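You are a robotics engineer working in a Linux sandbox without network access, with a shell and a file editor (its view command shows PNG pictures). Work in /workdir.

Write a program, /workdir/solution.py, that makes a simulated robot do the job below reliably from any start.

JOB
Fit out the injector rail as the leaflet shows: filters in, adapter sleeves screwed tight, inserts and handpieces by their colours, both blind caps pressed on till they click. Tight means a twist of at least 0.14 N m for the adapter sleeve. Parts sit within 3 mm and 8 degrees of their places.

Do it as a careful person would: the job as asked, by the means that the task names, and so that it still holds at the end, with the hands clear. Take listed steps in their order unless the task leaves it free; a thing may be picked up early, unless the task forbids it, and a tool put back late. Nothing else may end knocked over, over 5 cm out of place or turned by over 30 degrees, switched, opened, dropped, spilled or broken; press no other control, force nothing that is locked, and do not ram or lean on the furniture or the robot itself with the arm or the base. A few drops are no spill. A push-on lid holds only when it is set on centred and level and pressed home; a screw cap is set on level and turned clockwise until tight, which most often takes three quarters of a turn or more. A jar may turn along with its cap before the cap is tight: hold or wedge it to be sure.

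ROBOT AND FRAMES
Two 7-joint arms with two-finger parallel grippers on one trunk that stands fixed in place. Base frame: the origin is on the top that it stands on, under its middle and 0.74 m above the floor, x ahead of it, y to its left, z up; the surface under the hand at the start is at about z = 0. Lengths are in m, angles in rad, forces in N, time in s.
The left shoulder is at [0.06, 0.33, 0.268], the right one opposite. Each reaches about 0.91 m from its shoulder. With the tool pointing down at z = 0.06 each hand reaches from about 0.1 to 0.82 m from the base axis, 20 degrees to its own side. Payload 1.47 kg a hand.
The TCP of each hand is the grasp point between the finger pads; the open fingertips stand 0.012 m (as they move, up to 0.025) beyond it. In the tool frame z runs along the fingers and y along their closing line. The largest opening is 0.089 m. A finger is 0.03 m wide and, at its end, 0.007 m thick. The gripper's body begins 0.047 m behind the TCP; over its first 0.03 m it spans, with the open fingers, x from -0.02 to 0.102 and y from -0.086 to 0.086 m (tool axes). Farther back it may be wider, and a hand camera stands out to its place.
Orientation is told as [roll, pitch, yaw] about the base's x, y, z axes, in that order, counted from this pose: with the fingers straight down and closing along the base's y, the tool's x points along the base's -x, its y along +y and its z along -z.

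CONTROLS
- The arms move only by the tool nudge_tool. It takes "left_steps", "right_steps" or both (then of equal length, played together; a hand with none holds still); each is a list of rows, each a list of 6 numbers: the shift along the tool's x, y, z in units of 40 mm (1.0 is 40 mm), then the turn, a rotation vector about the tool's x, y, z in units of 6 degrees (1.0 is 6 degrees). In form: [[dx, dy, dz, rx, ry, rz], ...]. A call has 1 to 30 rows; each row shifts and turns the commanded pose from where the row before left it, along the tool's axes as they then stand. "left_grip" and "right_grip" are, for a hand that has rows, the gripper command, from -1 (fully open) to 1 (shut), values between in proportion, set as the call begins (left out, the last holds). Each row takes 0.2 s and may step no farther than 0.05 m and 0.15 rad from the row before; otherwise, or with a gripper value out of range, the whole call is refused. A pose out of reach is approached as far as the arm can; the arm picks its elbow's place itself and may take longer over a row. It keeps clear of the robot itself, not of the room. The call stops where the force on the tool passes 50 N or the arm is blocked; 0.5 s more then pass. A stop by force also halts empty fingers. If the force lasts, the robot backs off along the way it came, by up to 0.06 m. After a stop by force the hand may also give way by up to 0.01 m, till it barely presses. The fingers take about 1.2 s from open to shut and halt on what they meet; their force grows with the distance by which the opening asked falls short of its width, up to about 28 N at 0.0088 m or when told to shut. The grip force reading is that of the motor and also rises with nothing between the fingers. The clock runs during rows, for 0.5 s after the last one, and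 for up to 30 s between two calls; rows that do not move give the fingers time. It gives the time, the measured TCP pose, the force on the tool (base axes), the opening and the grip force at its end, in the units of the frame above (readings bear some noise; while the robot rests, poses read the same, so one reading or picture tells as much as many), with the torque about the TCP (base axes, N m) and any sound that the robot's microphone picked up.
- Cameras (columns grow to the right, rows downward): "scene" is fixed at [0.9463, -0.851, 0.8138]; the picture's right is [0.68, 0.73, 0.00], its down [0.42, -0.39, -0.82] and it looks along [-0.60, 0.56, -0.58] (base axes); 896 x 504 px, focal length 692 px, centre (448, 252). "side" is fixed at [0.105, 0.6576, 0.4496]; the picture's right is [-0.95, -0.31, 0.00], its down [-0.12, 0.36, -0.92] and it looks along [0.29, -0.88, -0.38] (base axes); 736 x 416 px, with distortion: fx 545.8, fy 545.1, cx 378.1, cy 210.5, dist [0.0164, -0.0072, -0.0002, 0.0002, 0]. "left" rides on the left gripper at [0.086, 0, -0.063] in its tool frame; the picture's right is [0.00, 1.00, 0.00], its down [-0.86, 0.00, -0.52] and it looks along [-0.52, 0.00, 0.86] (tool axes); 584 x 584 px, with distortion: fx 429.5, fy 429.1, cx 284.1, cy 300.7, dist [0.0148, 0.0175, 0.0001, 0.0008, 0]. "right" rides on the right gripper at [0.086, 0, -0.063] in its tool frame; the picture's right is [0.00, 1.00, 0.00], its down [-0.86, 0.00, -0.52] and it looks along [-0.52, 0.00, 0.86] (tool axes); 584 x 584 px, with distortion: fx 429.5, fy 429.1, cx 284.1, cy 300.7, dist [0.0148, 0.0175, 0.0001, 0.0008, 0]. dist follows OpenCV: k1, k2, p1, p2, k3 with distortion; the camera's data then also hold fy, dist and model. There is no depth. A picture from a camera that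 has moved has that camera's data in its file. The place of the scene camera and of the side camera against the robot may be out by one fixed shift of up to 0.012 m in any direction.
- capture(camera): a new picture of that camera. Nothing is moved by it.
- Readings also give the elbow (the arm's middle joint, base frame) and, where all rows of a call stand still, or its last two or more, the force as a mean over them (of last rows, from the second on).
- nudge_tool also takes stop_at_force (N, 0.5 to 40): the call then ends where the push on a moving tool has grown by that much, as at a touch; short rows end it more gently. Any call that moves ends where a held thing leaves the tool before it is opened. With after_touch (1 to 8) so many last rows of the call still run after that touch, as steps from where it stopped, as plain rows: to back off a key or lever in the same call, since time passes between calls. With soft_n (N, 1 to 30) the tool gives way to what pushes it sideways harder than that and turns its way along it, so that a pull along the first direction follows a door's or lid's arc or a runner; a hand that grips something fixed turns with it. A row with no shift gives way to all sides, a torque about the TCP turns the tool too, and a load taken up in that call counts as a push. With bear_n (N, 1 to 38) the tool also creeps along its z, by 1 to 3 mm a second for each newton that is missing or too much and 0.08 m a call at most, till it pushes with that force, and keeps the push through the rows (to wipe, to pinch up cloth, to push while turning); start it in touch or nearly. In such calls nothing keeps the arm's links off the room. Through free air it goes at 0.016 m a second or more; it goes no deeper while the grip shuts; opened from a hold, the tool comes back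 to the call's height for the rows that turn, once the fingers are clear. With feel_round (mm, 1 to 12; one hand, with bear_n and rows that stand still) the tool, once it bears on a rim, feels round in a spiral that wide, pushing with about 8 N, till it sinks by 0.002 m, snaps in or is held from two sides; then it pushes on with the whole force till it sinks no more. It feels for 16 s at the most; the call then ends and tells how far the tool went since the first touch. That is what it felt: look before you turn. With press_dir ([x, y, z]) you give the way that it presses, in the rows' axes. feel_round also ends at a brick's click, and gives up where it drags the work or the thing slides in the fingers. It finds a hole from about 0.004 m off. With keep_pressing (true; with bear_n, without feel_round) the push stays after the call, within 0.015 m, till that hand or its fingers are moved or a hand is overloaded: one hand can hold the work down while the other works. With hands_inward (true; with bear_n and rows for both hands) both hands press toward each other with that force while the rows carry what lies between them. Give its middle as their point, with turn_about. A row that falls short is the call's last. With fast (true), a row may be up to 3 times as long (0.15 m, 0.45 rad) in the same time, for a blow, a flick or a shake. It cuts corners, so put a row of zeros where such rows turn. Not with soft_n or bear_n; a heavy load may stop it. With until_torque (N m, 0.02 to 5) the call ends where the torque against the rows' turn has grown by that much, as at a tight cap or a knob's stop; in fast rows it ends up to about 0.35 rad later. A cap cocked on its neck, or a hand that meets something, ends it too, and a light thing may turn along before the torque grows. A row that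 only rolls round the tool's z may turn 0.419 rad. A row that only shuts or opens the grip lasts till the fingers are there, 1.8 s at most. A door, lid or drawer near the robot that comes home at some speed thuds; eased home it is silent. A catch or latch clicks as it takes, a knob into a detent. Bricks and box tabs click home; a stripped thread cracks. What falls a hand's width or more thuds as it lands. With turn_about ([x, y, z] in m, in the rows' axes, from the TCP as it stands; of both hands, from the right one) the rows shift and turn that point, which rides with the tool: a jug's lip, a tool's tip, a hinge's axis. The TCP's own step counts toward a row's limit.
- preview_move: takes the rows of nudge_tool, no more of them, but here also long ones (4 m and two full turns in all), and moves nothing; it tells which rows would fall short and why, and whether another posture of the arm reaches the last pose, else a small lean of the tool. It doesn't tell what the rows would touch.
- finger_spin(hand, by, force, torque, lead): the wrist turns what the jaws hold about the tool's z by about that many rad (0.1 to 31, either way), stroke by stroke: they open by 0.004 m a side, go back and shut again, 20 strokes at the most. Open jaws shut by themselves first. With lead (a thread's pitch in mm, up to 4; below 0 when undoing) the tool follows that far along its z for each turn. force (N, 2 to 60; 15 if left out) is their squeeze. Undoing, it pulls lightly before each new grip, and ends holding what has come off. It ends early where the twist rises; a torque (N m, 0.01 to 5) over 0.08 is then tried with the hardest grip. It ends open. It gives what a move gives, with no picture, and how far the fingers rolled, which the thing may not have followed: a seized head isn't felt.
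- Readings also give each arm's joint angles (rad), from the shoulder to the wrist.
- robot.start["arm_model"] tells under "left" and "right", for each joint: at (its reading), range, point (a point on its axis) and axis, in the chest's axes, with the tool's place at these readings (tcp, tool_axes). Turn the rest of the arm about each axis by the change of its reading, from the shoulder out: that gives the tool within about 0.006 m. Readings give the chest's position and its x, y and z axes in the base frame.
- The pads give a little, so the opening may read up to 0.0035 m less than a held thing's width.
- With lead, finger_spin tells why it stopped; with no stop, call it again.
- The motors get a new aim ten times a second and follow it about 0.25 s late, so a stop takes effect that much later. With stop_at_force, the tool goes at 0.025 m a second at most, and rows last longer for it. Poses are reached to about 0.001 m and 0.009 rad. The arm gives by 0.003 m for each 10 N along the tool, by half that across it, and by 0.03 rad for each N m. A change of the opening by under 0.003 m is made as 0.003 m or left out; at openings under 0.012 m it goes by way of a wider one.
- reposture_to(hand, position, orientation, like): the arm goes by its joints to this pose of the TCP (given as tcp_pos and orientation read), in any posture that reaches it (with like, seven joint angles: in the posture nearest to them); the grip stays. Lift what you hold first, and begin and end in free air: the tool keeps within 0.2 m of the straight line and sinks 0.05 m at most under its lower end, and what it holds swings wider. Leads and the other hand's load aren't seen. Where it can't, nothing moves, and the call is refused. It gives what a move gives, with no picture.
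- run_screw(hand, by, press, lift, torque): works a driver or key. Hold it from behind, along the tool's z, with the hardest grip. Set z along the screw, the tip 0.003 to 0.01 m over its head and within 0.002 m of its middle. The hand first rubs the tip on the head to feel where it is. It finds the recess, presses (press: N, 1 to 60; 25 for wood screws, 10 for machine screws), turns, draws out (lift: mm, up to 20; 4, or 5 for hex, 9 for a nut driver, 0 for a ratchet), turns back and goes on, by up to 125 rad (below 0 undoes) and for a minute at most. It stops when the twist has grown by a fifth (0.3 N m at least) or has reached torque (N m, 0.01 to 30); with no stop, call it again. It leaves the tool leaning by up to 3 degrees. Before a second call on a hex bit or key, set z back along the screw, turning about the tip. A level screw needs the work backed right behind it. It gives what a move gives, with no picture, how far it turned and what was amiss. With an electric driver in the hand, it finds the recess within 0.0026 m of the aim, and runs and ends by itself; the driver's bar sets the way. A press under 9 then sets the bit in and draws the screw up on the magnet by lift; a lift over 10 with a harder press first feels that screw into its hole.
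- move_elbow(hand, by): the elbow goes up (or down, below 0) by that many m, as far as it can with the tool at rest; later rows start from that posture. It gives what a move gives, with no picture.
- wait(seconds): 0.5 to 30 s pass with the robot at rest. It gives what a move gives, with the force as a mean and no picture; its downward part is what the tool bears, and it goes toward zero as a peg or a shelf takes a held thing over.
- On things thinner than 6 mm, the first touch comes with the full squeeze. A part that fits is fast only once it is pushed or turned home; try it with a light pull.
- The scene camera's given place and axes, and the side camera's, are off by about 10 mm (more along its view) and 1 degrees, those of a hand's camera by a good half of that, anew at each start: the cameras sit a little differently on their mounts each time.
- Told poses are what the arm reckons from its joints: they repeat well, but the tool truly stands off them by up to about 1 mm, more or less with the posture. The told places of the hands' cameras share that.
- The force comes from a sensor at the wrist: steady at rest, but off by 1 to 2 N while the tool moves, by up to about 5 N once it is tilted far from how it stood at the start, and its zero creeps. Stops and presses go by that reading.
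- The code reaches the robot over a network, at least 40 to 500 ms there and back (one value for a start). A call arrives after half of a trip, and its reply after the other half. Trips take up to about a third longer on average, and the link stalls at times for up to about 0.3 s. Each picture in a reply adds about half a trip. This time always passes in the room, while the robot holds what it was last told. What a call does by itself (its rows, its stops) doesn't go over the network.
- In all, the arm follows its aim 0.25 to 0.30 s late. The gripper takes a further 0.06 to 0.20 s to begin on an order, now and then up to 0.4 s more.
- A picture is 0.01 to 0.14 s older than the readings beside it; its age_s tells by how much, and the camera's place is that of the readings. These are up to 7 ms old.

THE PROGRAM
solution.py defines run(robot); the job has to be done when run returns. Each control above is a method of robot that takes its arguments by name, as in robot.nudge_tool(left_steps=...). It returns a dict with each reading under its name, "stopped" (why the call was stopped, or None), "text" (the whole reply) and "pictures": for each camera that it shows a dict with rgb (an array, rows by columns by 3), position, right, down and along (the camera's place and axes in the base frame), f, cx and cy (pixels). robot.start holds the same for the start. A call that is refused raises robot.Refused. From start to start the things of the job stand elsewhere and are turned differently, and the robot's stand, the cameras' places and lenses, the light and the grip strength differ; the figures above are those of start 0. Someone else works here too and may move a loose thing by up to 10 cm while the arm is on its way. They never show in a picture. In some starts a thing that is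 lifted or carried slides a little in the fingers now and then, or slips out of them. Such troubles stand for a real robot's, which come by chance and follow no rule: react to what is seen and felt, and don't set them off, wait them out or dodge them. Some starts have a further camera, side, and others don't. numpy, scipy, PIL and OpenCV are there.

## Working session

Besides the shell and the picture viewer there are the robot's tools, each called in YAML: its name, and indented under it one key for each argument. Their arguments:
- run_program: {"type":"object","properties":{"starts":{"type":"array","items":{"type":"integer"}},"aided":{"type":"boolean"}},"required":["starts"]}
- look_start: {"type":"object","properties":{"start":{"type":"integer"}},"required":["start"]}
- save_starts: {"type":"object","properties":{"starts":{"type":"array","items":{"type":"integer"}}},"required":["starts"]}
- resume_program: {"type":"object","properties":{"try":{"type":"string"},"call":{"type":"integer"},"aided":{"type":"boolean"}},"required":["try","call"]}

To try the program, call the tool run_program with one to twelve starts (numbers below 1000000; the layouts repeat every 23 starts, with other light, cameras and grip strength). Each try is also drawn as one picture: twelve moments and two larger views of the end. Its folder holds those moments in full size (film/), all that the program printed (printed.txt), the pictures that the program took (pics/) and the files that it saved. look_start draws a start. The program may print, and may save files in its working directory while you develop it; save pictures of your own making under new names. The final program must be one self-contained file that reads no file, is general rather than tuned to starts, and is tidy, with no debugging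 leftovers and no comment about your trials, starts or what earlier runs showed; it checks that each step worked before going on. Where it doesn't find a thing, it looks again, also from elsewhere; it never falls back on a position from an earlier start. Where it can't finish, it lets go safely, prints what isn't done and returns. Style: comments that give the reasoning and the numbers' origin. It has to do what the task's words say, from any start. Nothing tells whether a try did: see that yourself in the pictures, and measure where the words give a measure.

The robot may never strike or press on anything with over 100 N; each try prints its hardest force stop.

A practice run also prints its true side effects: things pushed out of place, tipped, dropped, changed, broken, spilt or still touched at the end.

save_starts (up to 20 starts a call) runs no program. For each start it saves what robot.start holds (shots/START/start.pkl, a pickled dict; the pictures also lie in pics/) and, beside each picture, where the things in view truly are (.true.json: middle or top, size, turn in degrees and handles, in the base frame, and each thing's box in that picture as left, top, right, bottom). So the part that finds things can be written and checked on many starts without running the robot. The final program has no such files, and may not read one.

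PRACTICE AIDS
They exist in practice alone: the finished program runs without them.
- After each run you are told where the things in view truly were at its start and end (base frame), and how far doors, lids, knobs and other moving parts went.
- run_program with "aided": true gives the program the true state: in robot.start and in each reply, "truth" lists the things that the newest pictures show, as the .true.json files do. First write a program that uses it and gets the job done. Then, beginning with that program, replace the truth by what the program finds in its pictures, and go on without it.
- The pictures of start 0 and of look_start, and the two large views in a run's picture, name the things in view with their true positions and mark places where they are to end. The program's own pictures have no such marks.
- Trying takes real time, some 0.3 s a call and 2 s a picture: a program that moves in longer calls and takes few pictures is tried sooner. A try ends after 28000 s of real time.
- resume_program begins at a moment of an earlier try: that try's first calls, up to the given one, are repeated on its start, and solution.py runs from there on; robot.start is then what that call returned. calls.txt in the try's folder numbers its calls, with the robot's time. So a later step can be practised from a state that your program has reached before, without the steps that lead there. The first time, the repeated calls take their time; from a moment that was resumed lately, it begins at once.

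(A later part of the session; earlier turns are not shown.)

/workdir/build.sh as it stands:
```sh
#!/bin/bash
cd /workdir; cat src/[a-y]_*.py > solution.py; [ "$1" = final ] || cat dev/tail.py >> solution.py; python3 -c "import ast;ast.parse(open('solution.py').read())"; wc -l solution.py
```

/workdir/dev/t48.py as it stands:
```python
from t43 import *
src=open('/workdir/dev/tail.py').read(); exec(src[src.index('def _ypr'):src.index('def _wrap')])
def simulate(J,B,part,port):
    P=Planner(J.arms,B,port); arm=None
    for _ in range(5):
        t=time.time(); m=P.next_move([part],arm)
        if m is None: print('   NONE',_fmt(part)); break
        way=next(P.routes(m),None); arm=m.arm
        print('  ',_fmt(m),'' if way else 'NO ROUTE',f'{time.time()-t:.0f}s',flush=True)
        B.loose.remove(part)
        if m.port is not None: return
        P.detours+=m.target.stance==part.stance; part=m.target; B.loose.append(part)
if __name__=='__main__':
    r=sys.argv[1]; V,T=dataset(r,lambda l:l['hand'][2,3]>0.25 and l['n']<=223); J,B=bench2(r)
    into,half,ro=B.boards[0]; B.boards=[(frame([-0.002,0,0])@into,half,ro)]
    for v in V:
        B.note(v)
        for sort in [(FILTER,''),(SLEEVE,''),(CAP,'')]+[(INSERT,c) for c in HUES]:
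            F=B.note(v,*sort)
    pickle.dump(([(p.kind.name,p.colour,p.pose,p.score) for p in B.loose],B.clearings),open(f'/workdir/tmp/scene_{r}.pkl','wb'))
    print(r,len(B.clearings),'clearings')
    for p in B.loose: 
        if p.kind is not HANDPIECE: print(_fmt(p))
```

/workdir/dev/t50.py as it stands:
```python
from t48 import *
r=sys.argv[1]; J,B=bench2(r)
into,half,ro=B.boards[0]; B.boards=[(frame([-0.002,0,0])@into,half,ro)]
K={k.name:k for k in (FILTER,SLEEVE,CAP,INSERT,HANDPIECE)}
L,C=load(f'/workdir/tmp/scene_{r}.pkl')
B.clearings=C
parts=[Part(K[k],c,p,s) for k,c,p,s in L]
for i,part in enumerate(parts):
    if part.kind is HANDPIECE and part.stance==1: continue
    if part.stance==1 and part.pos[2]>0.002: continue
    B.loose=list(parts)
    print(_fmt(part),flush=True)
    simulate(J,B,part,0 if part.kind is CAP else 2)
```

```bash
cd /workdir/dev && sed -i 's/^from t48 import \*/from t48 import *\nfrom t48 import _fmt/' t50.py; (timeout 550 python3 t50.py 017_start101 > ../tmp/t50a.txt 2>&1 &); timeout 550 python3 t50.py 017_start107 > ../tmp/t50b.txt 2>&1; sleep 5; sed -E 's/ +/ /g' ../tmp/t50a.txt ../tmp/t50b.txt | cut -c1-200
```

```text
<cap [ 0.3551 -0.2678 0. ] 1.00>
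 Move(right <cap [ 0.3551 -0.2678 0. ] 1.00> y70p0r0 -> <cap [0.2644 0.0099 0.034 ] 0.00> y-10p0r0 w 0.028 hover 0.067) 0s
<blue insert [ 0.2441 -0.3611 0. ] 0.89>
 Move(right <blue insert [ 0.2441 -0.3611 0. ] 0.89> y-130p-10r0 -> <blue insert [ 0.2647 -0.1101 0.063 ] 0.00> y-130p-10r0 w 0.032 hover 0.070) 0s
<sleeve [ 0.2347 -0.2892 0.016 ] 0.40 ~h88 t0>
 NONE <sleeve [ 0.2347 -0.2892 0.016 ] 0.40 ~h88 t0>
<red insert [ 0.2317 -0.409 0.016 ] 0.85 ~h-20 t15>
 Move(right <red insert [ 0.2317 -0.409 0.016 ] 0.85 ~h-20 t15> y70p-20r-0 -> <red insert [0.1248 0.0194 0.016 ] 0.00 ~h80 t15> y170p-20r-0 w 0.026 hover 0.055) 1s
 Move(right <red insert [0.1248 0.0194 0.016 ] 0.00 ~h80 t15> y-100p-35r-0 -> <red insert [0.2446 0.1796 0. ] 0.00> y-140p40r0 w 0.032 hover 0.055) 0s
 Move(left <red insert [0.2446 0.1796 0. ] 0.00> y150p0r0 -> <red insert [ 0.265 -0.1103 0.063 ] 0.00> y150p0r0 w 0.032 hover 0.070) 0s
<sleeve [ 0.2357 -0.0763 0.016 ] 0.39 ~h90 t0>
 NONE <sleeve [ 0.2357 -0.0763 0.016 ] 0.39 ~h90 t0>
<sleeve [0.2355 0.0241 0.016 ] 0.60 ~h92 t0>
 NONE <sleeve [0.2355 0.0241 0.016 ] 0.60 ~h92 t0>
<filter [0.3284 0.1644 0.006 ] 0.56 ~h102 t0>
 Move(right <filter [0.3284 0.1644 0.006 ] 0.56 ~h102 t0> y-78p0r-0 -> <filter [0.3247 0.0997 0.006 ] 0.00 ~h120 t0> y-60p0r-0 w 0.012 hover 0.055) 2s
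 Move(right <filter [0.3247 0.0997 0.006 ] 0.00 ~h120 t0> y-60p-35r-0 -> <filter [0.3045 0.2197 0. ] 0.00> y-60p55r-0 w 0.012 hover 0.055) 1s
 Move(left <filter [0.3045 0.2197 0. ] 0.00> y160p0r0 -> <filter [ 0.265 -0.1103 0.034 ] 0.00> y160p0r0 w 0.012 hover 0.067) 0s
<filter [0.3738 0.3963 0.006 ] 0.47 ~h91 t0>
 Move(left <filter [0.3738 0.3963 0.006 ] 0.47 ~h91 t0> y-179p0r0 -> <filter [0.1646 0.1395 0.006 ] 0.00 ~h-0 t0> y90p0r0 w 0.024 hover 0.055) 1s
 Move(right <filter [0.1646 0.1395 0.006 ] 0.00 ~h-0 t0> y-0p52r0 -> <filter [ 0.145 -0.1005 0. ] 0.00> y-0p-38r0 w 0.012 hover 0.055) 1s
 Move(right <filter [ 0.145 -0.1005 0. ] 0.00> y10p0r0 -> <filter [ 0.2647 -0.1101 0.034 ] 0.00> y-10p0r0 w 0.012 hover 0.067) 0s
<sleeve [ 0.2276 -0.0252 0.016 ] 0.32 ~h85 t0>
 NONE <sleeve [ 0.2276 -0.0252 0.016 ] 0.32 ~h85 t0>
<sleeve [0.2405 0.3921 0.016 ] 0.31 ~h90 t0>
 Move(left <sleeve [0.2405 0.3921 0.016 ] 0.31 ~h90 t0> y-90p-35r-0 -> <sleeve [ 0.365 -0.1002 0. ] 0.00> y-180p55r-0 w 0.032 hover 0.055) 0s
 Move(left <sleeve [ 0.365 -0.1002 0. ] 0.00> y20p0r0 -> <sleeve [ 0.265 -0.1103 0.0345] 0.00> y20p0r0 w 0.032 hover 0.067) 0s
<yellow insert [ 0.2341 -0.4467 0. ] 0.86>
 Move(right <yellow insert [ 0.2341 -0.4467 0. ] 0.86> y130p-10r-0 -> <yellow insert [ 0.2647 -0.1101 0.063 ] 0.00> y150p-10r-0 w 0.032 hover 0.070) 2s
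<filter [ 0.4186 -0.179 0.006 ] 0.56 ~h158 t0>
 Move(left <filter [ 0.4186 -0.179 0.006 ] 0.56 ~h158 t0> y158p52r-0 -> <filter [ 0.345 -0.0602 0. ] 0.00> y80p-38r-0 w 0.012 hover 0.055) 1s
 Move(left <filter [ 0.345 -0.0602 0. ] 0.00> y90p0r0 -> <filter [ 0.265 -0.1103 0.034 ] 0.00> y90p0r0 w 0.012 hover 0.067) 0s
<green insert [ 0.2016 -0.4337 0.016 ] 0.69 ~h-89 t15>
 Move(right <green insert [ 0.2016 -0.4337 0.016 ] 0.69 ~h-89 t15> y-179p-20r0 -> <green insert [0.1248 0.0194 0.016 ] 0.00 ~h-80 t15> y-170p-20r0 w 0.026 hover 0.055) 1s
 Move(right <green insert [0.1248 0.0194 0.016 ] 0.00 ~h-80 t15> y100p-35r-0 -> <green insert [0.2446 0.1796 0. ] 0.00> y-140p40r-0 w 0.032 hover 0.055) 0s
 Move(left <green insert [0.2446 0.1796 0. ] 0.00> y150p0r0 -> <green insert [ 0.265 -0.1103 0.063 ] 0.00> y150p0r0 w 0.032 hover 0.070) 0s
<cap [ 0.4235 -0.0595 0.014 ] 1.00 ~h38 t0>
 Move(left <cap [ 0.4235 -0.0595 0.014 ] 1.00 ~h38 t0> y128p20r0 -> <cap [0.2446 0.1396 0.014 ] 0.00 ~h-40 t0> y50p20r0 w 0.019 hover 0.055) 2s
 Move(right <cap [0.2446 0.1396 0.014 ] 0.00 ~h-40 t0> y-40p52r-0 -> <cap [0.2446 0.1396 0. ] 0.00> y-80p-38r-0 w 0.028 hover 0.055) 1s
 Move(right <cap [0.2446 0.1396 0. ] 0.00> y-60p0r0 -> <cap [0.2644 0.0099 0.034 ] 0.00> y-20p0r0 w 0.028 hover 0.067) 0s
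<sleeve [0.4418 0.0562 0.016 ] 0.68 ~h88 t0>
 Move(right <sleeve [0.4418 0.0562 0.016 ] 0.68 ~h88 t0> y178p35r-0 -> <sleeve [0.2845 0.2197 0.016 ] 0.00 ~h-80 t0> y10p35r-0 w 0.043 hover 0.055) 1s
 Move(right <sleeve [0.2845 0.2197 0.016 ] 0.00 ~h-80 t0> y-80p52r0 -> <sleeve [0.2247 0.0996 0. ] 0.00> y160p-38r-0 w 0.032 hover 0.055) 1s
 Move(right <sleeve [0.2247 0.0996 0. ] 0.00> y160p0r0 -> <sleeve [ 0.2647 -0.1101 0.0345] 0.00> y160p0r0 w 0.032 hover 0.067) 0s
<sleeve [ 0.374 -0.2244 0.016 ] 0.63 ~h-94 t0>
 Move(right <sleeve [ 0.374 -0.2244 0.016 ] 0.63 ~h-94 t0> y-94p0r-0 -> <sleeve [0.2446 0.1396 0.016 ] 0.00 ~h-0 t0> y0p0r0 w 0.032 hover 0.055) 2s
 Move(right <sleeve [0.2446 0.1396 0.016 ] 0.00 ~h-0 t0> y-0p47r0 -> <sleeve [0.2446 0.1396 0. ] 0.00> y-80p-43r0 w 0.032 hover 0.055) 0s
 Move(right <sleeve [0.2446 0.1396 0. ] 0.00> y-60p0r0 -> <sleeve [ 0.2647 -0.1101 0.0345] 0.00> y-60p0r0 w 0.032 hover 0.067) 0s
<filter [0.3472 0.4057 0.006 ] 0.55 ~h89 t0>
 Move(left <filter [0.3472 0.4057 0.006 ] 0.55 ~h89 t0> y179p-0r-0 -> <filter [ 0.1449 -0.0205 0.006 ] 0.00 ~h80 t0> y170p-0r-0 w 0.024 hover 0.055) 1s
 Move(right <filter [ 0.1449 -0.0205 0.006 ] 0.00 ~h80 t0> y-100p-35r-0 -> <filter [0.2046 0.1796 0. ] 0.00> y-20p55r0 w 0.012 hover 0.055) 1s
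 Move(right <filter [0.2046 0.1796 0. ] 0.00> y160p0r0 -> <filter [ 0.2647 -0.1101 0.034 ] 0.00> y160p0r0 w 0.012 hover 0.067) 1s
<sleeve [0.3056 0.0336 0.016 ] 0.70 ~h-96 t0>
 Move(left <sleeve [0.3056 0.0336 0.016 ] 0.70 ~h-96 t0> y174p-0r0 -> <sleeve [0.2845 0.2197 0.016 ] 0.00 ~h-80 t0> y-170p-0r0 w 0.043 hover 0.055) 1s
 Move(right <sleeve [0.2845 0.2197 0.016 ] 0.00 ~h-80 t0> y-80p52r0 -> <sleeve [0.2247 0.0996 0. ] 0.00> y160p-38r-0 w 0.032 hover 0.055) 1s
 Move(right <sleeve [0.2247 0.0996 0. ] 0.00> y160p0r0 -> <sleeve [ 0.2647 -0.1101 0.0345] 0.00> y160p0r0 w 0.032 hover 0.067) 0s
<sleeve [0.4094 0.0122 0.016 ] 0.41 ~h-83 t0>
 Move(right <sleeve [0.4094 0.0122 0.016 ] 0.41 ~h-83 t0> y97p-35r0 -> <sleeve [0.2845 0.2197 0. ] 0.00> y-60p55r-0 w 0.032 hover 0.055) 1s
 Move(left <sleeve [0.2845 0.2197 0. ] 0.00> y160p0r0 -> <sleeve [ 0.265 -0.1103 0.0345] 0.00> y160p0r0 w 0.032 hover 0.067) 0s
<cap [ 0.3506 -0.0206 0. ] 1.00>
 Move(left <cap [ 0.3506 -0.0206 0. ] 1.00> y10p0r0 -> <cap [0.2647 0.0099 0.034 ] 0.00> y10p0r0 w 0.028 hover 0.067) 0s
<sleeve [ 0.312 -0.1846 0.016 ] 0.35 ~h149 t0>
 Move(right <sleeve [ 0.312 -0.1846 0.016 ] 0.35 ~h149 t0> y149p-20r-0 -> <sleeve [0.3046 0.14 0.016 ] 0.00 ~h-160 t0> y-160p-20r-0 w 0.032 hover 0.055) 1s
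 Move(right <sleeve [0.3046 0.14 0.016 ] 0.00 ~h-160 t0> y20p-35r-0 -> <sleeve [0.3046 0.14 0. ] 0.00> y-60p55r-0 w 0.032 hover 0.055) 0s
 Move(right <sleeve [0.3046 0.14 0. ] 0.00> y140p0r0 -> <sleeve [ 0.2654 -0.1097 0.0345] 0.00> y140p0r0 w 0.032 hover 0.067) 0s
<red insert [ 0.3352 -0.1382 0.016 ] 0.65 ~h47 t15>
 Move(left <red insert [ 0.3352 -0.1382 0.016 ] 0.65 ~h47 t15> y47p47r0 -> <red insert [0.3046 0.14 0. ] 0.00> y-160p-28r-0 w 0.032 hover 0.055) 1s
 Move(left <red insert [0.3046 0.14 0. ] 0.00> y10p0r0 -> <red insert [ 0.2648 -0.1101 0.063 ] 0.00> y10p0r0 w 0.032 hover 0.070) 0s
<yellow insert [ 0.2087 -0.3805 0.016 ] 0.97 ~h99 t-3>
 Move(left <yellow insert [ 0.2087 -0.3805 0.016 ] 0.97 ~h99 t-3> y99p52r-0 -> <yellow insert [ 0.1247 -0.0601 0. ] 0.00> y120p-41r-0 w 0.032 hover 0.055) 1s
 Move(left <yellow insert [ 0.1247 -0.0601 0. ] 0.00> y120p0r0 -> <yellow insert [ 0.2648 -0.1101 0.063 ] 0.00> y120p0r0 w 0.032 hover 0.070) 0s
<blue insert [ 0.2956 -0.3695 0.016 ] 1.00 ~h78 t15>
 Move(right <blue insert [ 0.2956 -0.3695 0.016 ] 1.00 ~h78 t15> y78p-20r0 -> <blue insert [0.1447 0.0199 0.016 ] 0.00 ~h-80 t15> y-80p-20r0 w 0.032 hover 0.055) 1s
 Move(right <blue insert [0.1447 0.0199 0.016 ] 0.00 ~h-80 t15> y100p-35r-0 -> <blue insert [0.3046 0.14 0. ] 0.00> y180p40r-0 w 0.032 hover 0.055) 1s
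 Move(right <blue insert [0.3046 0.14 0. ] 0.00> y140p0r0 -> <blue insert [ 0.2654 -0.1097 0.063 ] 0.00> y140p0r0 w 0.032 hover 0.070) 0s
<sleeve [0.2415 0.0708 0. ] 0.48>
 Move(left <sleeve [0.2415 0.0708 0. ] 0.48> y90p0r0 -> <sleeve [ 0.2648 -0.1101 0.0345] 0.00> y90p0r0 w 0.032 hover 0.067) 0s
<cap [0.0385 0.02 0. ] 0.84>
 NONE <cap [0.0385 0.02 0. ] 0.84>
<cap [ 0.0386 -0.0209 0. ] 0.84>
 NONE <cap [ 0.0386 -0.0209 0. ] 0.84>
<sleeve [ 0.238 -0.0553 0.016 ] 0.49 ~h-90 t0>
 NONE <sleeve [ 0.238 -0.0553 0.016 ] 0.49 ~h-90 t0>
<sleeve [ 0.2377 -0.1003 0.016 ] 0.41 ~h90 t0>
 NONE <sleeve [ 0.2377 -0.1003 0.016 ] 0.41 ~h90 t0>
<sleeve [ 0.2297 -0.0254 0.016 ] 0.33 ~h89 t0>
 NONE <sleeve [ 0.2297 -0.0254 0.016 ] 0.33 ~h89 t0>
<cap [ 0.2582 -0.326 0. ] 0.75>
 NONE <cap [ 0.2582 -0.326 0. ] 0.75>
<green insert [ 0.2642 -0.4411 0.016 ] 0.75 ~h-115 t15>
 Move(right <green insert [ 0.2642 -0.4411 0.016 ] 0.75 ~h-115 t15> y65p-35r-0 -> <green insert [0.1447 0.0199 0. ] 0.00> y-20p40r-0 w 0.032 hover 0.055) 0s
 Move(right <green insert [0.1447 0.0199 0. ] 0.00> y180p0r0 -> <green insert [ 0.2654 -0.1097 0.063 ] 0.00> y-180p0r0 w 0.032 hover 0.070) 0s
<filter [ 0.4518 -0.0515 0.006 ] 0.75 ~h82 t0>
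 NONE <filter [ 0.4518 -0.0515 0.006 ] 0.75 ~h82 t0>
<sleeve [ 0.4349 -0.0931 0.0215] 0.72 ^h-0 t-90>
 Move(left <sleeve [ 0.4349 -0.0931 0.0215] 0.72 ^h160 t-90> y160p52r-0 -> <sleeve [0.3046 0.14 0.016 ] 0.00 ~h-160 t0> y-160p-38r-0 w 0.032 hover 0.055) 1s
 Move(right <sleeve [0.3046 0.14 0.016 ] 0.00 ~h-160 t0> y20p-35r-0 -> <sleeve [0.3046 0.14 0. ] 0.00> y-60p55r-0 w 0.032 hover 0.055) 0s
 Move(right <sleeve [0.3046 0.14 0. ] 0.00> y140p0r0 -> <sleeve [ 0.2654 -0.1097 0.0345] 0.00> y140p0r0 w 0.032 hover 0.067) 0s
<filter [0.2681 0.0817 0.006 ] 0.46 ~h88 t0>
 Move(left <filter [0.2681 0.0817 0.006 ] 0.46 ~h88 t0> y178p0r0 -> <filter [0.2846 0.14 0.006 ] 0.00 ~h-40 t0> y50p0r0 w 0.024 hover 0.055) 2s
 Move(right <filter [0.2846 0.14 0.006 ] 0.00 ~h-40 t0> y-40p52r-0 -> <filter [0.2846 0.14 0. ] 0.00> y-160p-38r-0 w 0.012 hover 0.055) 1s
 Move(right <filter [0.2846 0.14 0. ] 0.00> y-150p0r0 -> <filter [ 0.2654 -0.1097 0.034 ] 0.00> y-150p0r0 w 0.012 hover 0.067) 0s
<filter [0.4314 0.0686 0.006 ] 0.83 ~h130 t0>
 Move(left <filter [0.4314 0.0686 0.006 ] 0.83 ~h130 t0> y130p20r0 -> <filter [ 0.3648 -0.22 0.006 ] 0.00 ~h80 t0> y80p20r0 w 0.012 hover 0.055) 2s
 Move(left <filter [ 0.3648 -0.22 0.006 ] 0.00 ~h80 t0> y80p52r-0 -> <filter [0.1447 0.0599 0. ] 0.00> y-160p-38r-0 w 0.012 hover 0.055) 1s
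 Move(left <filter [0.1447 0.0599 0. ] 0.00> y-10p0r0 -> <filter [ 0.2648 -0.1101 0.034 ] 0.00> y-10p0r0 w 0.012 hover 0.067) 0s
<filter [0.3512 0.0398 0.006 ] 0.59 ~h136 t0>
 Move(right <filter [0.3512 0.0398 0.006 ] 0.59 ~h136 t0> y-44p-35r-0 -> <filter [0.3046 0.22 0. ] 0.00> y-60p55r0 w 0.012 hover 0.055) 1s
 Move(left <filter [0.3046 0.22 0. ] 0.00> y20p0r0 -> <filter [ 0.2648 -0.1101 0.034 ] 0.00> y20p0r0 w 0.012 hover 0.067) 0s
<sleeve [0.1996 0.1492 0.016 ] 0.33 ~h-116 t0>
 Move(right <sleeve [0.1996 0.1492 0.016 ] 0.33 ~h-116 t0> y-116p47r-0 -> <sleeve [0.3246 0.14 0. ] 0.00> y-0p-43r0 w 0.032 hover 0.055) 1s
 Move(right <sleeve [0.3246 0.14 0. ] 0.00> y140p0r0 -> <sleeve [ 0.2654 -0.1097 0.0345] 0.00> y140p0r0 w 0.032 hover 0.067) 0s
<blue insert [0.2633 0.3922 0.016 ] 0.71 ~h180 t11>
 Move(left <blue insert [0.2633 0.3922 0.016 ] 0.71 ~h180 t11> y180p-0r0 -> <blue insert [0.3046 0.14 0.016 ] 0.00 ~h-160 t15> y-160p-4r0 w 0.032 hover 0.055) 1s
 Move(right <blue insert [0.3046 0.14 0.016 ] 0.00 ~h-160 t15> y20p-35r-0 -> <blue insert [0.3046 0.14 0. ] 0.00> y180p40r-0 w 0.032 hover 0.055) 1s
 Move(right <blue insert [0.3046 0.14 0. ] 0.00> y140p0r0 -> <blue insert [ 0.2654 -0.1097 0.063 ] 0.00> y140p0r0 w 0.032 hover 0.070) 0s
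<cap [ 0.425 -0.2846 0.0095] 0.76 ^h-0 t-90>
 Move(left <cap [ 0.425 -0.2846 0.0095] 0.76 ^h140 t-90> y140p52r0 -> <cap [0.3046 0.14 0.014 ] 0.00 ~h-160 t0> y-160p-38r-0 w 0.028 hover 0.055) 1s
 Move(right <cap [0.3046 0.14 0.014 ] 0.00 ~h-160 t0> y20p-35r-0 -> <cap [0.3046 0.22 0. ] 0.00> y-60p55r-0 w 0.028 hover 0.055) 0s
 Move(left <cap [0.3046 0.22 0. ] 0.00> y20p0r0 -> <cap [0.2647 0.0099 0.034 ] 0.00> y20p0r0 w 0.028 hover 0.067) 0s
```

```bash
cd /workdir && ./build.sh && cp -r src tmp/src_018
```

```text
1939 solution.py
```

run_program:
  starts: [102,114]

```text
start 102: the program ran to its end; ended at 1371 s after 531 calls; force stops 0; side effects: none; picture: runs/018_start102/film.png
truly, at the start (base frame, m): ceramic filter middle [0.395, 0.201, 0.016], turned -90.0 degrees; red insert middle [0.184, -0.413, 0.013], turned -79.0 degrees; red-banded handpiece middle [0.382, -0.389, 0.063], turned -180.0 degrees; ceramic filter middle [0.395, 0.157, 0.016], turned -90.0 degrees; blue insert middle [0.322, -0.325, 0.013], turned -113.0 degrees; blue-banded handpiece middle [0.382, -0.493, 0.066], turned 180.0 degrees; ceramic filter middle [0.395, 0.113, 0.016], turned -90.0 degrees; green insert middle [0.315, -0.435, 0.013], turned -87.0 degrees; green-banded handpiece middle [0.385, -0.337, 0.066], turned -180.0 degrees; ceramic filter middle [0.395, 0.069, 0.016], turned -90.0 degrees; yellow insert middle [0.251, -0.481, 0.013], turned -90.0 degrees; yellow-banded handpiece middle [0.382, -0.441, 0.06], turned -180.0 degrees; adapter sleeve middle [0.376, -0.022, 0.022], turned -68.0 degrees; adapter sleeve middle [0.164, 0.094, 0.022], turned -116.0 degrees; adapter sleeve middle [0.275, 0.116, 0.022], turned -56.0 degrees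; adapter sleeve middle [0.333, 0.136, 0.022], turned -111.0 degrees
truly, at the end (base frame, m): ceramic filter middle [0.265, -0.23, 0.046], turned -90.0 degrees; red insert middle [0.265, -0.05, 0.076], turned -57.0 degrees; red-banded handpiece middle [0.262, -0.05, 0.122], turned -176.0 degrees; ceramic filter middle [0.265, -0.049, 0.046], turned -90.0 degrees; blue insert middle [0.265, -0.11, 0.076], turned -52.0 degrees; blue-banded handpiece middle [0.262, -0.111, 0.125], turned 180.0 degrees; ceramic filter middle [0.266, -0.11, 0.046], turned -90.0 degrees; green insert middle [0.265, -0.17, 0.076], turned -47.0 degrees; green-banded handpiece middle [0.265, -0.171, 0.125], turned 180.0 degrees; ceramic filter middle [0.265, -0.17, 0.046], turned -90.0 degrees; yellow insert middle [0.265, -0.231, 0.076], turned -91.0 degrees; yellow-banded handpiece middle [0.261, -0.231, 0.119], turned 179.0 degrees; adapter sleeve middle [0.265, -0.11, 0.056], turned -68.0 degrees; adapter sleeve middle [0.265, -0.23, 0.056], turned -76.0 degrees; adapter sleeve middle [0.265, -0.17, 0.056], turned -56.0 degrees; adapter sleeve middle [0.265, -0.05, 0.056], turned -111.0 degrees
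red handpiece: it does not lie as it seemed to from afar
Not done: the green handpiece on port 4

start 114: the program ran to its end; ended at 1618 s after 689 calls; force stops 0; side effects: none; picture: runs/018_start114/film.png
truly, at the start (base frame, m): ceramic filter middle [0.563, 0.287, 0.016], turned -135.0 degrees; red insert middle [0.126, -0.045, 0.013], turned -153.0 degrees; red-banded handpiece middle [0.136, -0.121, 0.063], turned 135.0 degrees; ceramic filter middle [0.532, 0.256, 0.016], turned -135.0 degrees; blue insert middle [0.039, 0.08, 0.013], turned -145.0 degrees; blue-banded handpiece middle [0.063, -0.194, 0.066], turned 135.0 degrees; ceramic filter middle [0.501, 0.225, 0.016], turned -135.0 degrees; green insert middle [0.062, -0.117, 0.013], turned -143.0 degrees; green-banded handpiece middle [0.175, -0.086, 0.066], turned 135.0 degrees; ceramic filter middle [0.47, 0.194, 0.016], turned -135.0 degrees; yellow insert middle [-0.088, 0.01, 0.013], turned -142.0 degrees; yellow-banded handpiece middle [0.1, -0.158, 0.06], turned 135.0 degrees; adapter sleeve middle [0.349, 0.39, 0.022], turned -119.0 degrees; adapter sleeve middle [0.421, 0.403, 0.022], turned -108.0 degrees; adapter sleeve middle [0.301, 0.321, 0.022], turned -150.0 degrees; adapter sleeve middle [0.406, 0.305, 0.022], turned -134.0 degrees
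truly, at the end (base frame, m): ceramic filter middle [0.293, 0.201, 0.046], turned -135.0 degrees; red insert middle [0.293, 0.202, 0.076], turned -157.0 degrees; red-banded handpiece middle [0.291, 0.205, 0.122], turned 135.0 degrees; ceramic filter middle [0.208, 0.116, 0.046], turned -136.0 degrees; blue insert middle [0.251, 0.159, 0.076], turned -166.0 degrees; blue-banded handpiece middle [0.248, 0.161, 0.125], turned 135.0 degrees; ceramic filter middle [0.167, 0.074, 0.046], turned -135.0 degrees; green insert middle [0.209, 0.117, 0.076], turned -101.0 degrees; green-banded handpiece middle [0.209, 0.117, 0.125], turned 135.0 degrees; ceramic filter middle [0.251, 0.159, 0.046], turned -135.0 degrees; yellow insert middle [0.166, 0.074, 0.076], turned -109.0 degrees; yellow-banded handpiece middle [0.163, 0.076, 0.119], turned 134.0 degrees; adapter sleeve middle [0.251, 0.159, 0.056], turned -151.0 degrees; adapter sleeve middle [0.166, 0.074, 0.056], turned -8.0 degrees; adapter sleeve middle [0.209, 0.117, 0.056], turned 169.0 degrees; adapter sleeve middle [0.293, 0.202, 0.056], turned -127.0 degrees
sleeve: it is not where it was
sleeve: it is not where it was
sleeve: it is not where it was
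sleeve: it is not where it was
sleeve: it is not where it was
sleeve: it is not where it was
sleeve: it is not where it was
blue insert: it does not lie as it seemed to from afar
red handpiece: the left arm can't reach all of the way
red handpiece: it does not lie as it seemed to from afar
yellow handpiece: the left arm can't get there: it found no way there; nothing moved
yellow handpiece: the left arm can't get there: it found no way there; nothing moved
```

```bash
cd /workdir && grep -n "fit (\|sits \|SETBACK\|Traceback" runs/018_start102/out.txt | sed -E 's/ +/ /g' | cut -c1-150 | tail -42
```

```text
92: fit ( filter 1) -> None 2.7s
119: sits ( filter 2) -> True 0.1s
120: fit ( filter 2) -> None 2.3s
147: sits ( filter 3) -> True 0.1s
148: fit ( filter 3) -> None 2.2s
175: sits ( filter 4) -> True 0.1s
176: fit ( filter 4) -> None 2.3s
215: sits ( sleeve 1) -> True 0.1s
216: fit ( sleeve 1) -> None 2.8s
255: sits ( sleeve 2) -> True 0.1s
256: fit ( sleeve 2) -> None 2.7s
295: sits ( sleeve 3) -> True 0.1s
296: fit ( sleeve 3) -> None 2.1s
336: sits ( sleeve 4) -> True 0.1s
337: fit ( sleeve 4) -> None 3.6s
377: sits ( cap 0) -> True 0.1s
378: fit ( cap 0) -> None 2.9s
413: sits ( cap 5) -> True 0.1s
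414: fit ( cap 5) -> None 2.4s
450: sits ( insert red 1) -> True 0.1s
451: fit ( insert red 1) -> None 2.0s
487: sits ( insert blue 2) -> True 0.1s
488: fit ( insert blue 2) -> None 2.3s
524: sits ( insert green 3) -> True 0.1s
525: fit ( insert green 3) -> None 2.3s
561: sits ( insert yellow 4) -> True 0.1s
562: fit ( insert yellow 4) -> None 2.1s
574: take SETBACK it does not lie as it seemed to from afar
575: transfer SETBACK it does not lie as it seemed to from afar
603: sits ( handpiece red 1) -> True 0.1s
604: fit ( handpiece red 1) -> None 5.0s
638: sits ( handpiece blue 2) -> True 0.1s
639: fit ( handpiece blue 2) -> None 2.1s
667: sits ( handpiece green 3) -> True 0.1s
668: fit ( handpiece green 3) -> None 1.9s
696: sits ( handpiece yellow 4) -> True 0.1s
697: fit ( handpiece yellow 4) -> None 1.8s
707: sits ( handpiece red 1) -> True 0.3s
710: sits ( handpiece blue 2) -> True 0.1s
721: sits ( handpiece green 3) -> False 0.5s
770: fit ( handpiece green 3) -> None 20.5s
781: sits ( handpiece yellow 4) -> True 0.4s
```

View /workdir/runs/018_start102/film.png

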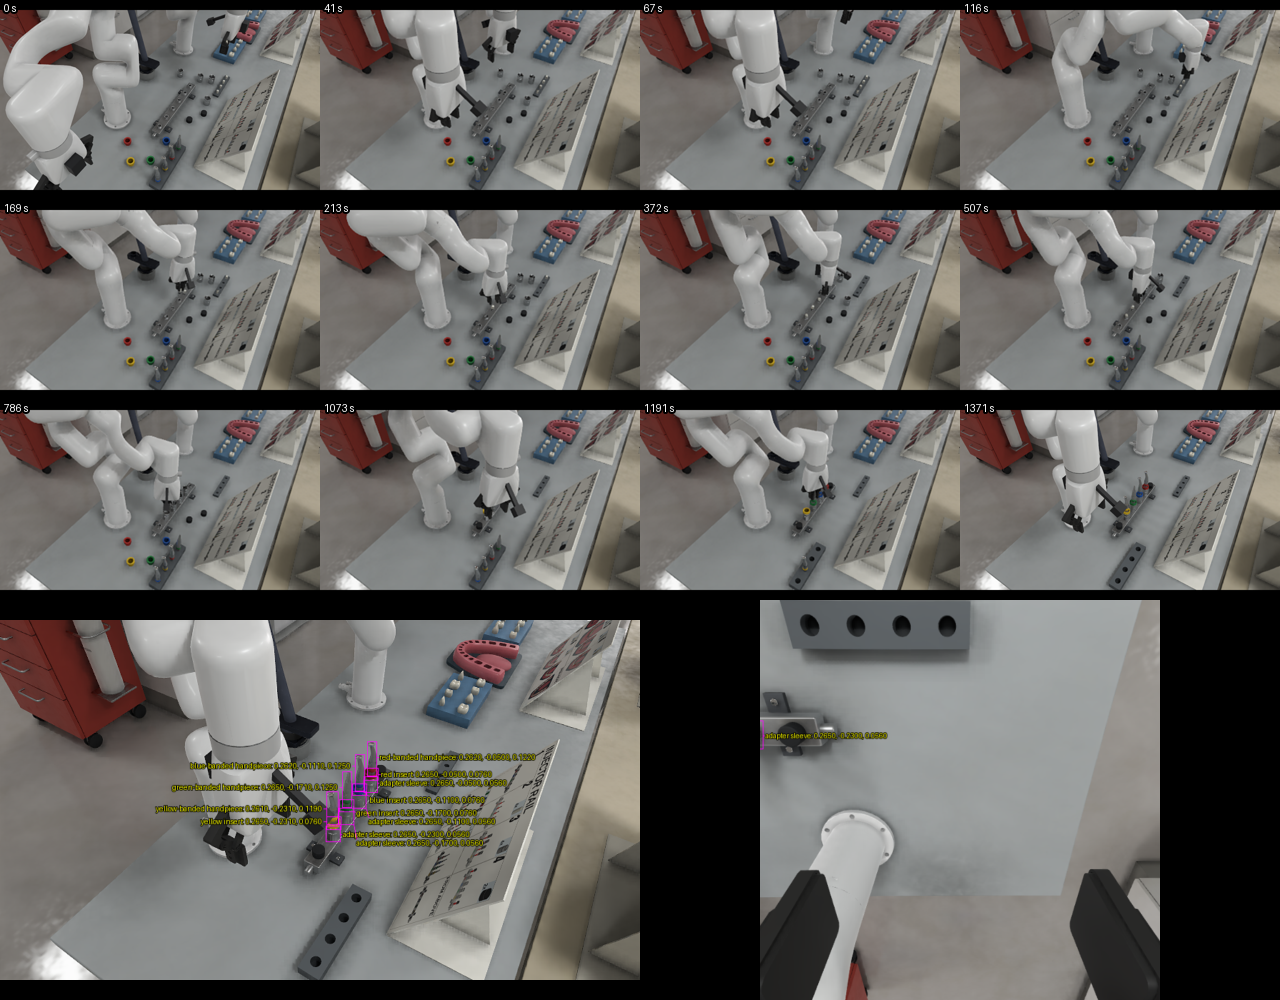

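```bash
cd /workdir && sed -n '698,722p;771,781p' runs/018_start102/out.txt | sed -E 's/ +/ /g; s/r\[[^]]*\]//g' | cut -c1-170; sed -n '564,575p' runs/018_start102/out.txt | sed -E 's/ +/ /g; s/r\[[^]]*\]//g' | cut -c1-250; echo; grep -n "SETBACK\|next_move\|locate (view <sleeve.*None" runs/018_start114/out.txt | sed -E 's/ +/ /g; s/next_move.*-> Move/Move/' | cut -c1-190 | sed -n 5,70p
```

```text
477 1236s r look_from/bring/rise [ 0.2644 -0.2306 0.33 ] w 0.0332 0.1 F [-0.4 0.6 0.8] q7 0.7 
478 1240s r work/finish/look_from/bring/reposture [ 0.1859 -0.1399 0.3414] w 0.0332 0.1 F [-0.1 0.4 1. ] q7 -2.1 
479 1241s r work/finish/look_from/open_to {'right_grip': -1.0} [ 0.1859 -0.1399 0.3413] w 0.0888 0.1 F [-0.1 0.4 1.1] q7 -2.1 
480 look r pose-aim [ 0. -0.2 0.3] [-1. 3. -1.]
481 look r pose-aim [ 0. -0.2 0.3] [-1. 3. -1.]
 locate (view <red handpiece [ 0.2649 -0.05 0.066 ] 0.00 h-0 t90> 0.0040) -> None 0.0s
482 1244s r sits/look_from/bring/reposture [ 0.1856 -0.1292 0.3414] w 0.0888 0.1 F [-0.1 0.8 1.3] q7 -2.1 
483 look r pose-aim [-0.2 0.6 0.3] [-1. 4. -1.]
 locate (view <red handpiece [ 0.2649 -0.05 0.066 ] 0.00 h-0 t90> 0.0040) -> <red handpiece [ 0.2644 -0.0487 0.066 ] 0.82 h-0 t90> 0.0s
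 sits ( handpiece red 1) -> True 0.3s
484 look r pose-aim [-0.1 0.4 0.2] [-1. 4. -1.]
 locate (view <blue handpiece [ 0.2654 -0.1103 0.066 ] 0.00 h-0 t90> 0.0040) -> <blue handpiece [ 0.2641 -0.1097 0.066 ] 0.80 h-0 t90> 0.0s
 sits ( handpiece blue 2) -> True 0.1s
485 look r pose-aim [-0.1 0.4 0.3] [-1. 4. -1.]
 locate (view <green handpiece [ 0.2646 -0.1697 0.066 ] 0.00 h-0 t90> 0.0040) -> None 0.0s
486 1248s r sits/look_from/bring/park/reposture [ 0.3001 -0.4999 0.3601] w 0.0888 0.1 F [-0.3 0.4 1.2] q7 -0.6 
487 1252s l sits/look_from/bring/reposture [ 0.1848 -0.2364 0.3415] w 0.0888 0.1 F [-0.3 -0.7 0. ] q7 -1.6 
488 look l pose-aim [ 0.3 0.8 -0. ] [ 1. 3. -1.]
 locate (view <green handpiece [ 0.2638 -0.1699 0.066 ] 0.00 h-0 t90> 0.0040) -> None 0.0s
489 1256s l sits/look_from/bring/park/reposture [0.3004 0.4998 0.3606] w 0.0888 0.1 F [-0.3 -0.7 0.1] q7 -0.6 
490 1259s r sits/look_from/bring/reposture [ 0.1853 -0.0894 0.3405] w 0.0888 0.1 F [-0.5 0.7 1. ] q7 -2.1 
491 look r pose-aim [-0.1 0.1 -0.3] [-4. -1. 3.]
 locate (view <green handpiece [ 0.2646 -0.1697 0.066 ] 0.00 h-0 t90> 0.0040) -> None 0.0s
 sits ( handpiece green 3) -> False 0.5s
492 1261s r search/look_from/bring/reposture [ 0.3176 -0.149 0.3283] w 0.0888 0.1 F [-0.7 0.7 1.2] q7 -2.4 
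524 look r pose-aim [ 0. -0.1 -0.8] [-2. -2. -1.]
 locate (view <yellow handpiece [ 0.2645 -0.23 0.066 ] 0.00 h-0 t90> 0.0040) -> None 0.0s
525 1358s r sits/look_from/bring/park/reposture [ 0.3008 -0.5005 0.3599] w 0.0888 0.1 F [-1.3 0.4 1.2] q7 -0.6 
526 1361s l sits/look_from/bring/reposture [ 0.1751 -0.2753 0.3414] w 0.0888 0.0 F [-0.4 -0.6 -0.1] q7 -1.2 
527 look l pose-aim [ 0.2 -0.5 -0.1] [-5. 3. -3.]
 locate (view <yellow handpiece [ 0.2637 -0.2299 0.066 ] 0.00 h-0 t90> 0.0040) -> None 0.0s
528 1364s l sits/look_from/bring/park/reposture [0.2998 0.4999 0.3596] w 0.0888 0.0 F [-0.4 -1. 0. ] q7 -0.6 
529 1367s r sits/look_from/bring/reposture [ 0.1861 -0.1498 0.3411] w 0.0888 0.1 F [-0.6 0.8 1. ] q7 -2.1 
530 look r pose-aim [-0.1 -0.2 -0.2] [-1. 4. -1.]
 locate (view <yellow handpiece [ 0.2645 -0.23 0.066 ] 0.00 h-0 t90> 0.0040) -> <yellow handpiece [ 0.2633 -0.2296 0.066 ] 0.98 h-0 t90> 0.0s
 sits ( handpiece yellow 4) -> True 0.4s
 next_move ( (<red handpiece [ 0.3837 -0.3869 0.006 ] 0.71 h-0 t90>) right) -> Move(right <red handpiece [ 0.3837 -0.3869 0.006 ] 0.71 h-0 t90> y150p0r0 -> <red handpiece [ 0.2658 -0.05 0.066 ] 0.00 h-0 t90> y150p0r0 w 0.019 hover 0.078) 0.5s
393 1068s r take/bring/rise [ 0.2653 -0.229 0.3299] w 0.046 0.1 F [0. 0.9 0.6] q7 -1.5 
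394 1071s r transfer/take/bring/reposture [ 0.3839 -0.3871 0.3297] w 0.046 0.1 F [0.2 1.1 0.8] q7 0.4 
395 look r pose-aim [-0.3 -0. 0.3] [-4. -3. 1.]
 note + () - () 1.5s
397 1074s r transfer/take/open_to {'right_grip': 0.26} [ 0.3838 -0.3871 0.33 ] w 0.0332 0.3 F [0.1 0.9 0.8] q7 0.4 
398 1076s r take/go [ 0.3837 -0.3866 0.1797] w 0.0332 0.1 F [0. 0.7 1. ] q7 0.4 
399 look r pose-aim [-0.2 -0.1 -0.3] [-4. -3. 0.]
 locate (view <red handpiece [ 0.3837 -0.3869 0.006 ] 0.71 h-0 t90> 0.0080) -> <red handpiece [ 0.3851 -0.389 0.006 ] 0.86 h-0 t90> 0.0s
400 1078s r transfer/take [ 0.3833 -0.3869 0.2333] w 0.0332 0.0 F [-0.2 0.8 0.7] q7 0.4 
 take SETBACK it does not lie as it seemed to from afar
 transfer SETBACK it does not lie as it seemed to from afar

181: Move(left <sleeve [0.4058 0.3033 0. ] 0.73> y75p0r0 -> <sleeve [0.2934 0.2011 0.0345] 0.00> y75p0r0 w 0.032 hover 0.067) 0.6s
221: Move(left <sleeve [0.4206 0.4025 0. ] 0.76> y85p0r0 -> <sleeve [0.251 0.1587 0.0345] 0.00> y85p0r0 w 0.032 hover 0.067) 0.5s
229: locate (view <sleeve [0.4206 0.4025 0. ] 0.76> 0.0080) -> None 0.0s
231: take SETBACK it is not where it was
232: transfer SETBACK it is not where it was
265: Move(left <sleeve [0.4652 0.1866 0. ] 0.31> y85p0r0 -> <sleeve [0.251 0.1587 0.0345] 0.00> y25p0r0 w 0.032 hover 0.067) 0.7s
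273: locate (view <sleeve [0.4652 0.1866 0. ] 0.31> 0.0140) -> None 0.0s
274: locate (view <sleeve [0.4652 0.1866 0.0215] 0.00 ^h135 t-90> 0.0140) -> None 0.0s
276: take SETBACK it is not where it was
277: transfer SETBACK it is not where it was
291: Move(left <sleeve [0.4928 0.2142 0. ] 0.31> y-135p0r0 -> <sleeve [0.251 0.1587 0.0345] 0.00> y-135p0r0 w 0.032 hover 0.067) 0.6s
299: locate (view <sleeve [0.4928 0.2142 0. ] 0.31> 0.0140) -> None 0.0s
300: locate (view <sleeve [0.4928 0.2142 0.0215] 0.00 ^h135 t-90> 0.0140) -> None 0.0s
302: take SETBACK it is not where it was
303: transfer SETBACK it is not where it was
352: Move(left <sleeve [0.3483 0.389 0. ] 0.67> y-55p0r0 -> <sleeve [0.251 0.1587 0.0345] 0.00> y-95p0r0 w 0.032 hover 0.067) 0.5s
361: locate (view <sleeve [0.3483 0.389 0.0215] 0.00 ^h135 t-90> 0.0140) -> None 0.0s
393: Move(left <sleeve [0.4212 0.4028 0. ] 0.68> y85p0r0 -> <sleeve [0.2085 0.1161 0.0345] 0.00> y85p0r0 w 0.032 hover 0.067) 0.3s
401: locate (view <sleeve [0.4212 0.4028 0. ] 0.68> 0.0140) -> None 0.0s
402: locate (view <sleeve [0.4212 0.4028 0.0215] 0.00 ^h135 t-90> 0.0140) -> None 0.0s
404: take SETBACK it is not where it was
405: transfer SETBACK it is not where it was
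407: Move(left <sleeve [0.3009 0.3196 0. ] 0.74> y-65p0r0 -> <sleeve [0.2085 0.1161 0.0345] 0.00> y-105p0r0 w 0.032 hover 0.067) 0.2s
416: locate (view <sleeve [0.3009 0.3196 0.0215] 0.00 ^h135 t-90> 0.0140) -> None 0.0s
448: Move(left <sleeve [0.4208 0.4029 0. ] 0.54> y85p0r0 -> <sleeve [0.1658 0.074 0.0345] 0.00> y85p0r0 w 0.032 hover 0.067) 0.2s
456: locate (view <sleeve [0.4208 0.4029 0. ] 0.54> 0.0140) -> None 0.0s
457: locate (view <sleeve [0.4208 0.4029 0.0215] 0.00 ^h135 t-90> 0.0140) -> None 0.1s
459: take SETBACK it is not where it was
460: transfer SETBACK it is not where it was
462: Move(left <sleeve [0.4696 0.1906 0.0215] 0.31 ^h-140 t-90> y40p-35r0 -> <sleeve [0.5128 0.3637 0.016 ] 0.00 ~h-80 t0> y100p55r0 w 0.032 hover 0.055) 0.9s
470: locate (view <sleeve [0.4696 0.1906 0.0215] 0.31 ^h-140 t-90> 0.0140) -> None 0.0s
471: locate (view <sleeve [0.4696 0.1906 0. ] 0.00> 0.0140) -> None 0.0s
473: take SETBACK it is not where it was
474: transfer SETBACK it is not where it was
501: Move(left <sleeve [0.4657 0.1867 0. ] 0.34> y-135p0r0 -> <sleeve [0.1658 0.074 0.0345] 0.00> y-135p0r0 w 0.032 hover 0.067) 0.4s
508: locate (view <sleeve [0.4657 0.1867 0. ] 0.34> 0.0140) -> None 0.0s
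509: locate (view <sleeve [0.4657 0.1867 0.0215] 0.00 ^h135 t-90> 0.0140) -> None 0.0s
511: take SETBACK it is not where it was
512: transfer SETBACK it is not where it was
514: Move(left <sleeve [0.4204 0.4026 0. ] 0.57> y-95p0r0 -> <sleeve [0.1658 0.074 0.0345] 0.00> y5p0r0 w 0.032 hover 0.067) 0.2s
523: locate (view <sleeve [0.4204 0.4026 0.0215] 0.00 ^h135 t-90> 0.0140) -> None 0.0s
556: Move(left <cap [0.3204 0.0855 0. ] 1.00> y25p0r0 -> <cap [0.3355 0.2433 0.034 ] 0.00> y25p0r0 w 0.028 hover 0.067) 0.6s
592: Move(left <cap [0.2377 0.0889 0. ] 0.98> y135p0r0 -> <cap [0.1234 0.0312 0.034 ] 0.00> y175p0r0 w 0.028 hover 0.067) 1.4s
628: Move(left <red insert [ 0.1251 -0.0459 0. ] 1.00> y125p0r0 -> <red insert [0.2934 0.2011 0.063 ] 0.00> y125p0r0 w 0.032 hover 0.070) 0.3s
671: Move(left <blue insert [0.038 0.0786 0. ] 1.00> y-125p-10r0 -> <blue insert [0.251 0.1587 0.063 ] 0.00> y-165p-10r0 w 0.032 hover 0.070) 0.5s
681: take SETBACK it does not lie as it seemed to from afar
682: transfer SETBACK it does not lie as it seemed to from afar
684: Move(left <blue insert [0.0387 0.0788 0. ] 1.00> y-145p-18r0 -> <blue insert [0.251 0.1587 0.063 ] 0.00> y-165p-18r0 w 0.032 hover 0.070) 1.0s
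721: Move(right <green insert [ 0.0609 -0.1172 0. ] 1.00> y155p10r-0 -> <green insert [0.209 0.1158 0.063 ] 0.00> y-165p10r-0 w 0.032 hover 0.070) 1.1s
759: Move(left <yellow insert [-0.0889 0.0094 0. ] 0.91> y-45p-42r-0 -> <yellow insert [0.1658 0.074 0.063 ] 0.00> y-5p-42r-0 w 0.032 hover 0.070) 3.7s
804: Move(left <red handpiece [ 0.1375 -0.1239 0.006 ] 0.81 h-45 t90> y135p-18r-0 -> <red handpiece [0.2936 0.2008 0.066 ] 0.00 h-45 t90> y135p-18r-0 w 0.019 hover 0.078) 3.0s
815: take SETBACK the left arm can't reach all of the way
816: transfer SETBACK the left arm can't reach all of the way
818: Move(right <red handpiece [ 0.1375 -0.1239 0.006 ] 0.81 h-45 t90> y-15p0r0 -> <red handpiece [0.2938 0.2008 0.066 ] 0.00 h-45 t90> y-15p0r0 w 0.019 hover 0.078) 3.1s
828: take SETBACK it does not lie as it seemed to from afar
829: transfer SETBACK it does not lie as it seemed to from afar
831: Move(right <red handpiece [ 0.1389 -0.1238 0.006 ] 0.88 h-45 t90> y-75p0r0 -> <red handpiece [0.2938 0.2008 0.066 ] 0.00 h-45 t90> y-75p0r0 w 0.019 hover 0.078) 3.1s
860: Move(right <blue handpiece [ 0.0637 -0.1975 0.006 ] 0.69 h-45 t90> y-35p-26r0 -> <blue handpiece [0.3858 0.0948 0. ] 0.00 h-80 t90> y-70p-26r0 w 0.019 hover 0.055) 2.4s
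882: Move(left <blue handpiece [0.3858 0.0948 0. ] 0.00 h-80 t90> y80p0r0 -> <blue handpiece [0.2505 0.1581 0.066 ] 0.00 h-45 t90> y115p0r0 w 0.019 hover 0.078) 0.2s
912: Move(left <green handpiece [ 0.1746 -0.0872 0.006 ] 0.72 h-45 t90> y105p0r0 -> <green handpiece [0.2085 0.1161 0.066 ] 0.00 h-45 t90> y105p0r0 w 0.019 hover 0.078) 0.6s
944: Move(left <yellow handpiece [ 0.1006 -0.1608 0.006 ] 0.88 h-45 t90> y135p0r0 -> <yellow handpiece [0.1656 0.0736 0.066 ] 0.00 h-45 t90> y135p0r0 w 0.019 hover 0.078) 1.0s
946: take SETBACK the left arm can't get there: it found no way there; nothing moved
947: transfer SETBACK the left arm can't get there: it found no way there; nothing moved
951: Move(left <yellow handpiece [ 0.1006 -0.1608 0.006 ] 0.88 h-45 t90> y-15p0r0 -> <yellow handpiece [0.1656 0.0736 0.066 ] 0.00 h-45 t90> y-15p0r0 w 0.019 hover 0.078) 1.2s
953: take SETBACK the left arm can't get there: it found no way there; nothing moved
954: transfer SETBACK the left arm can't get there: it found no way there; nothing moved
```

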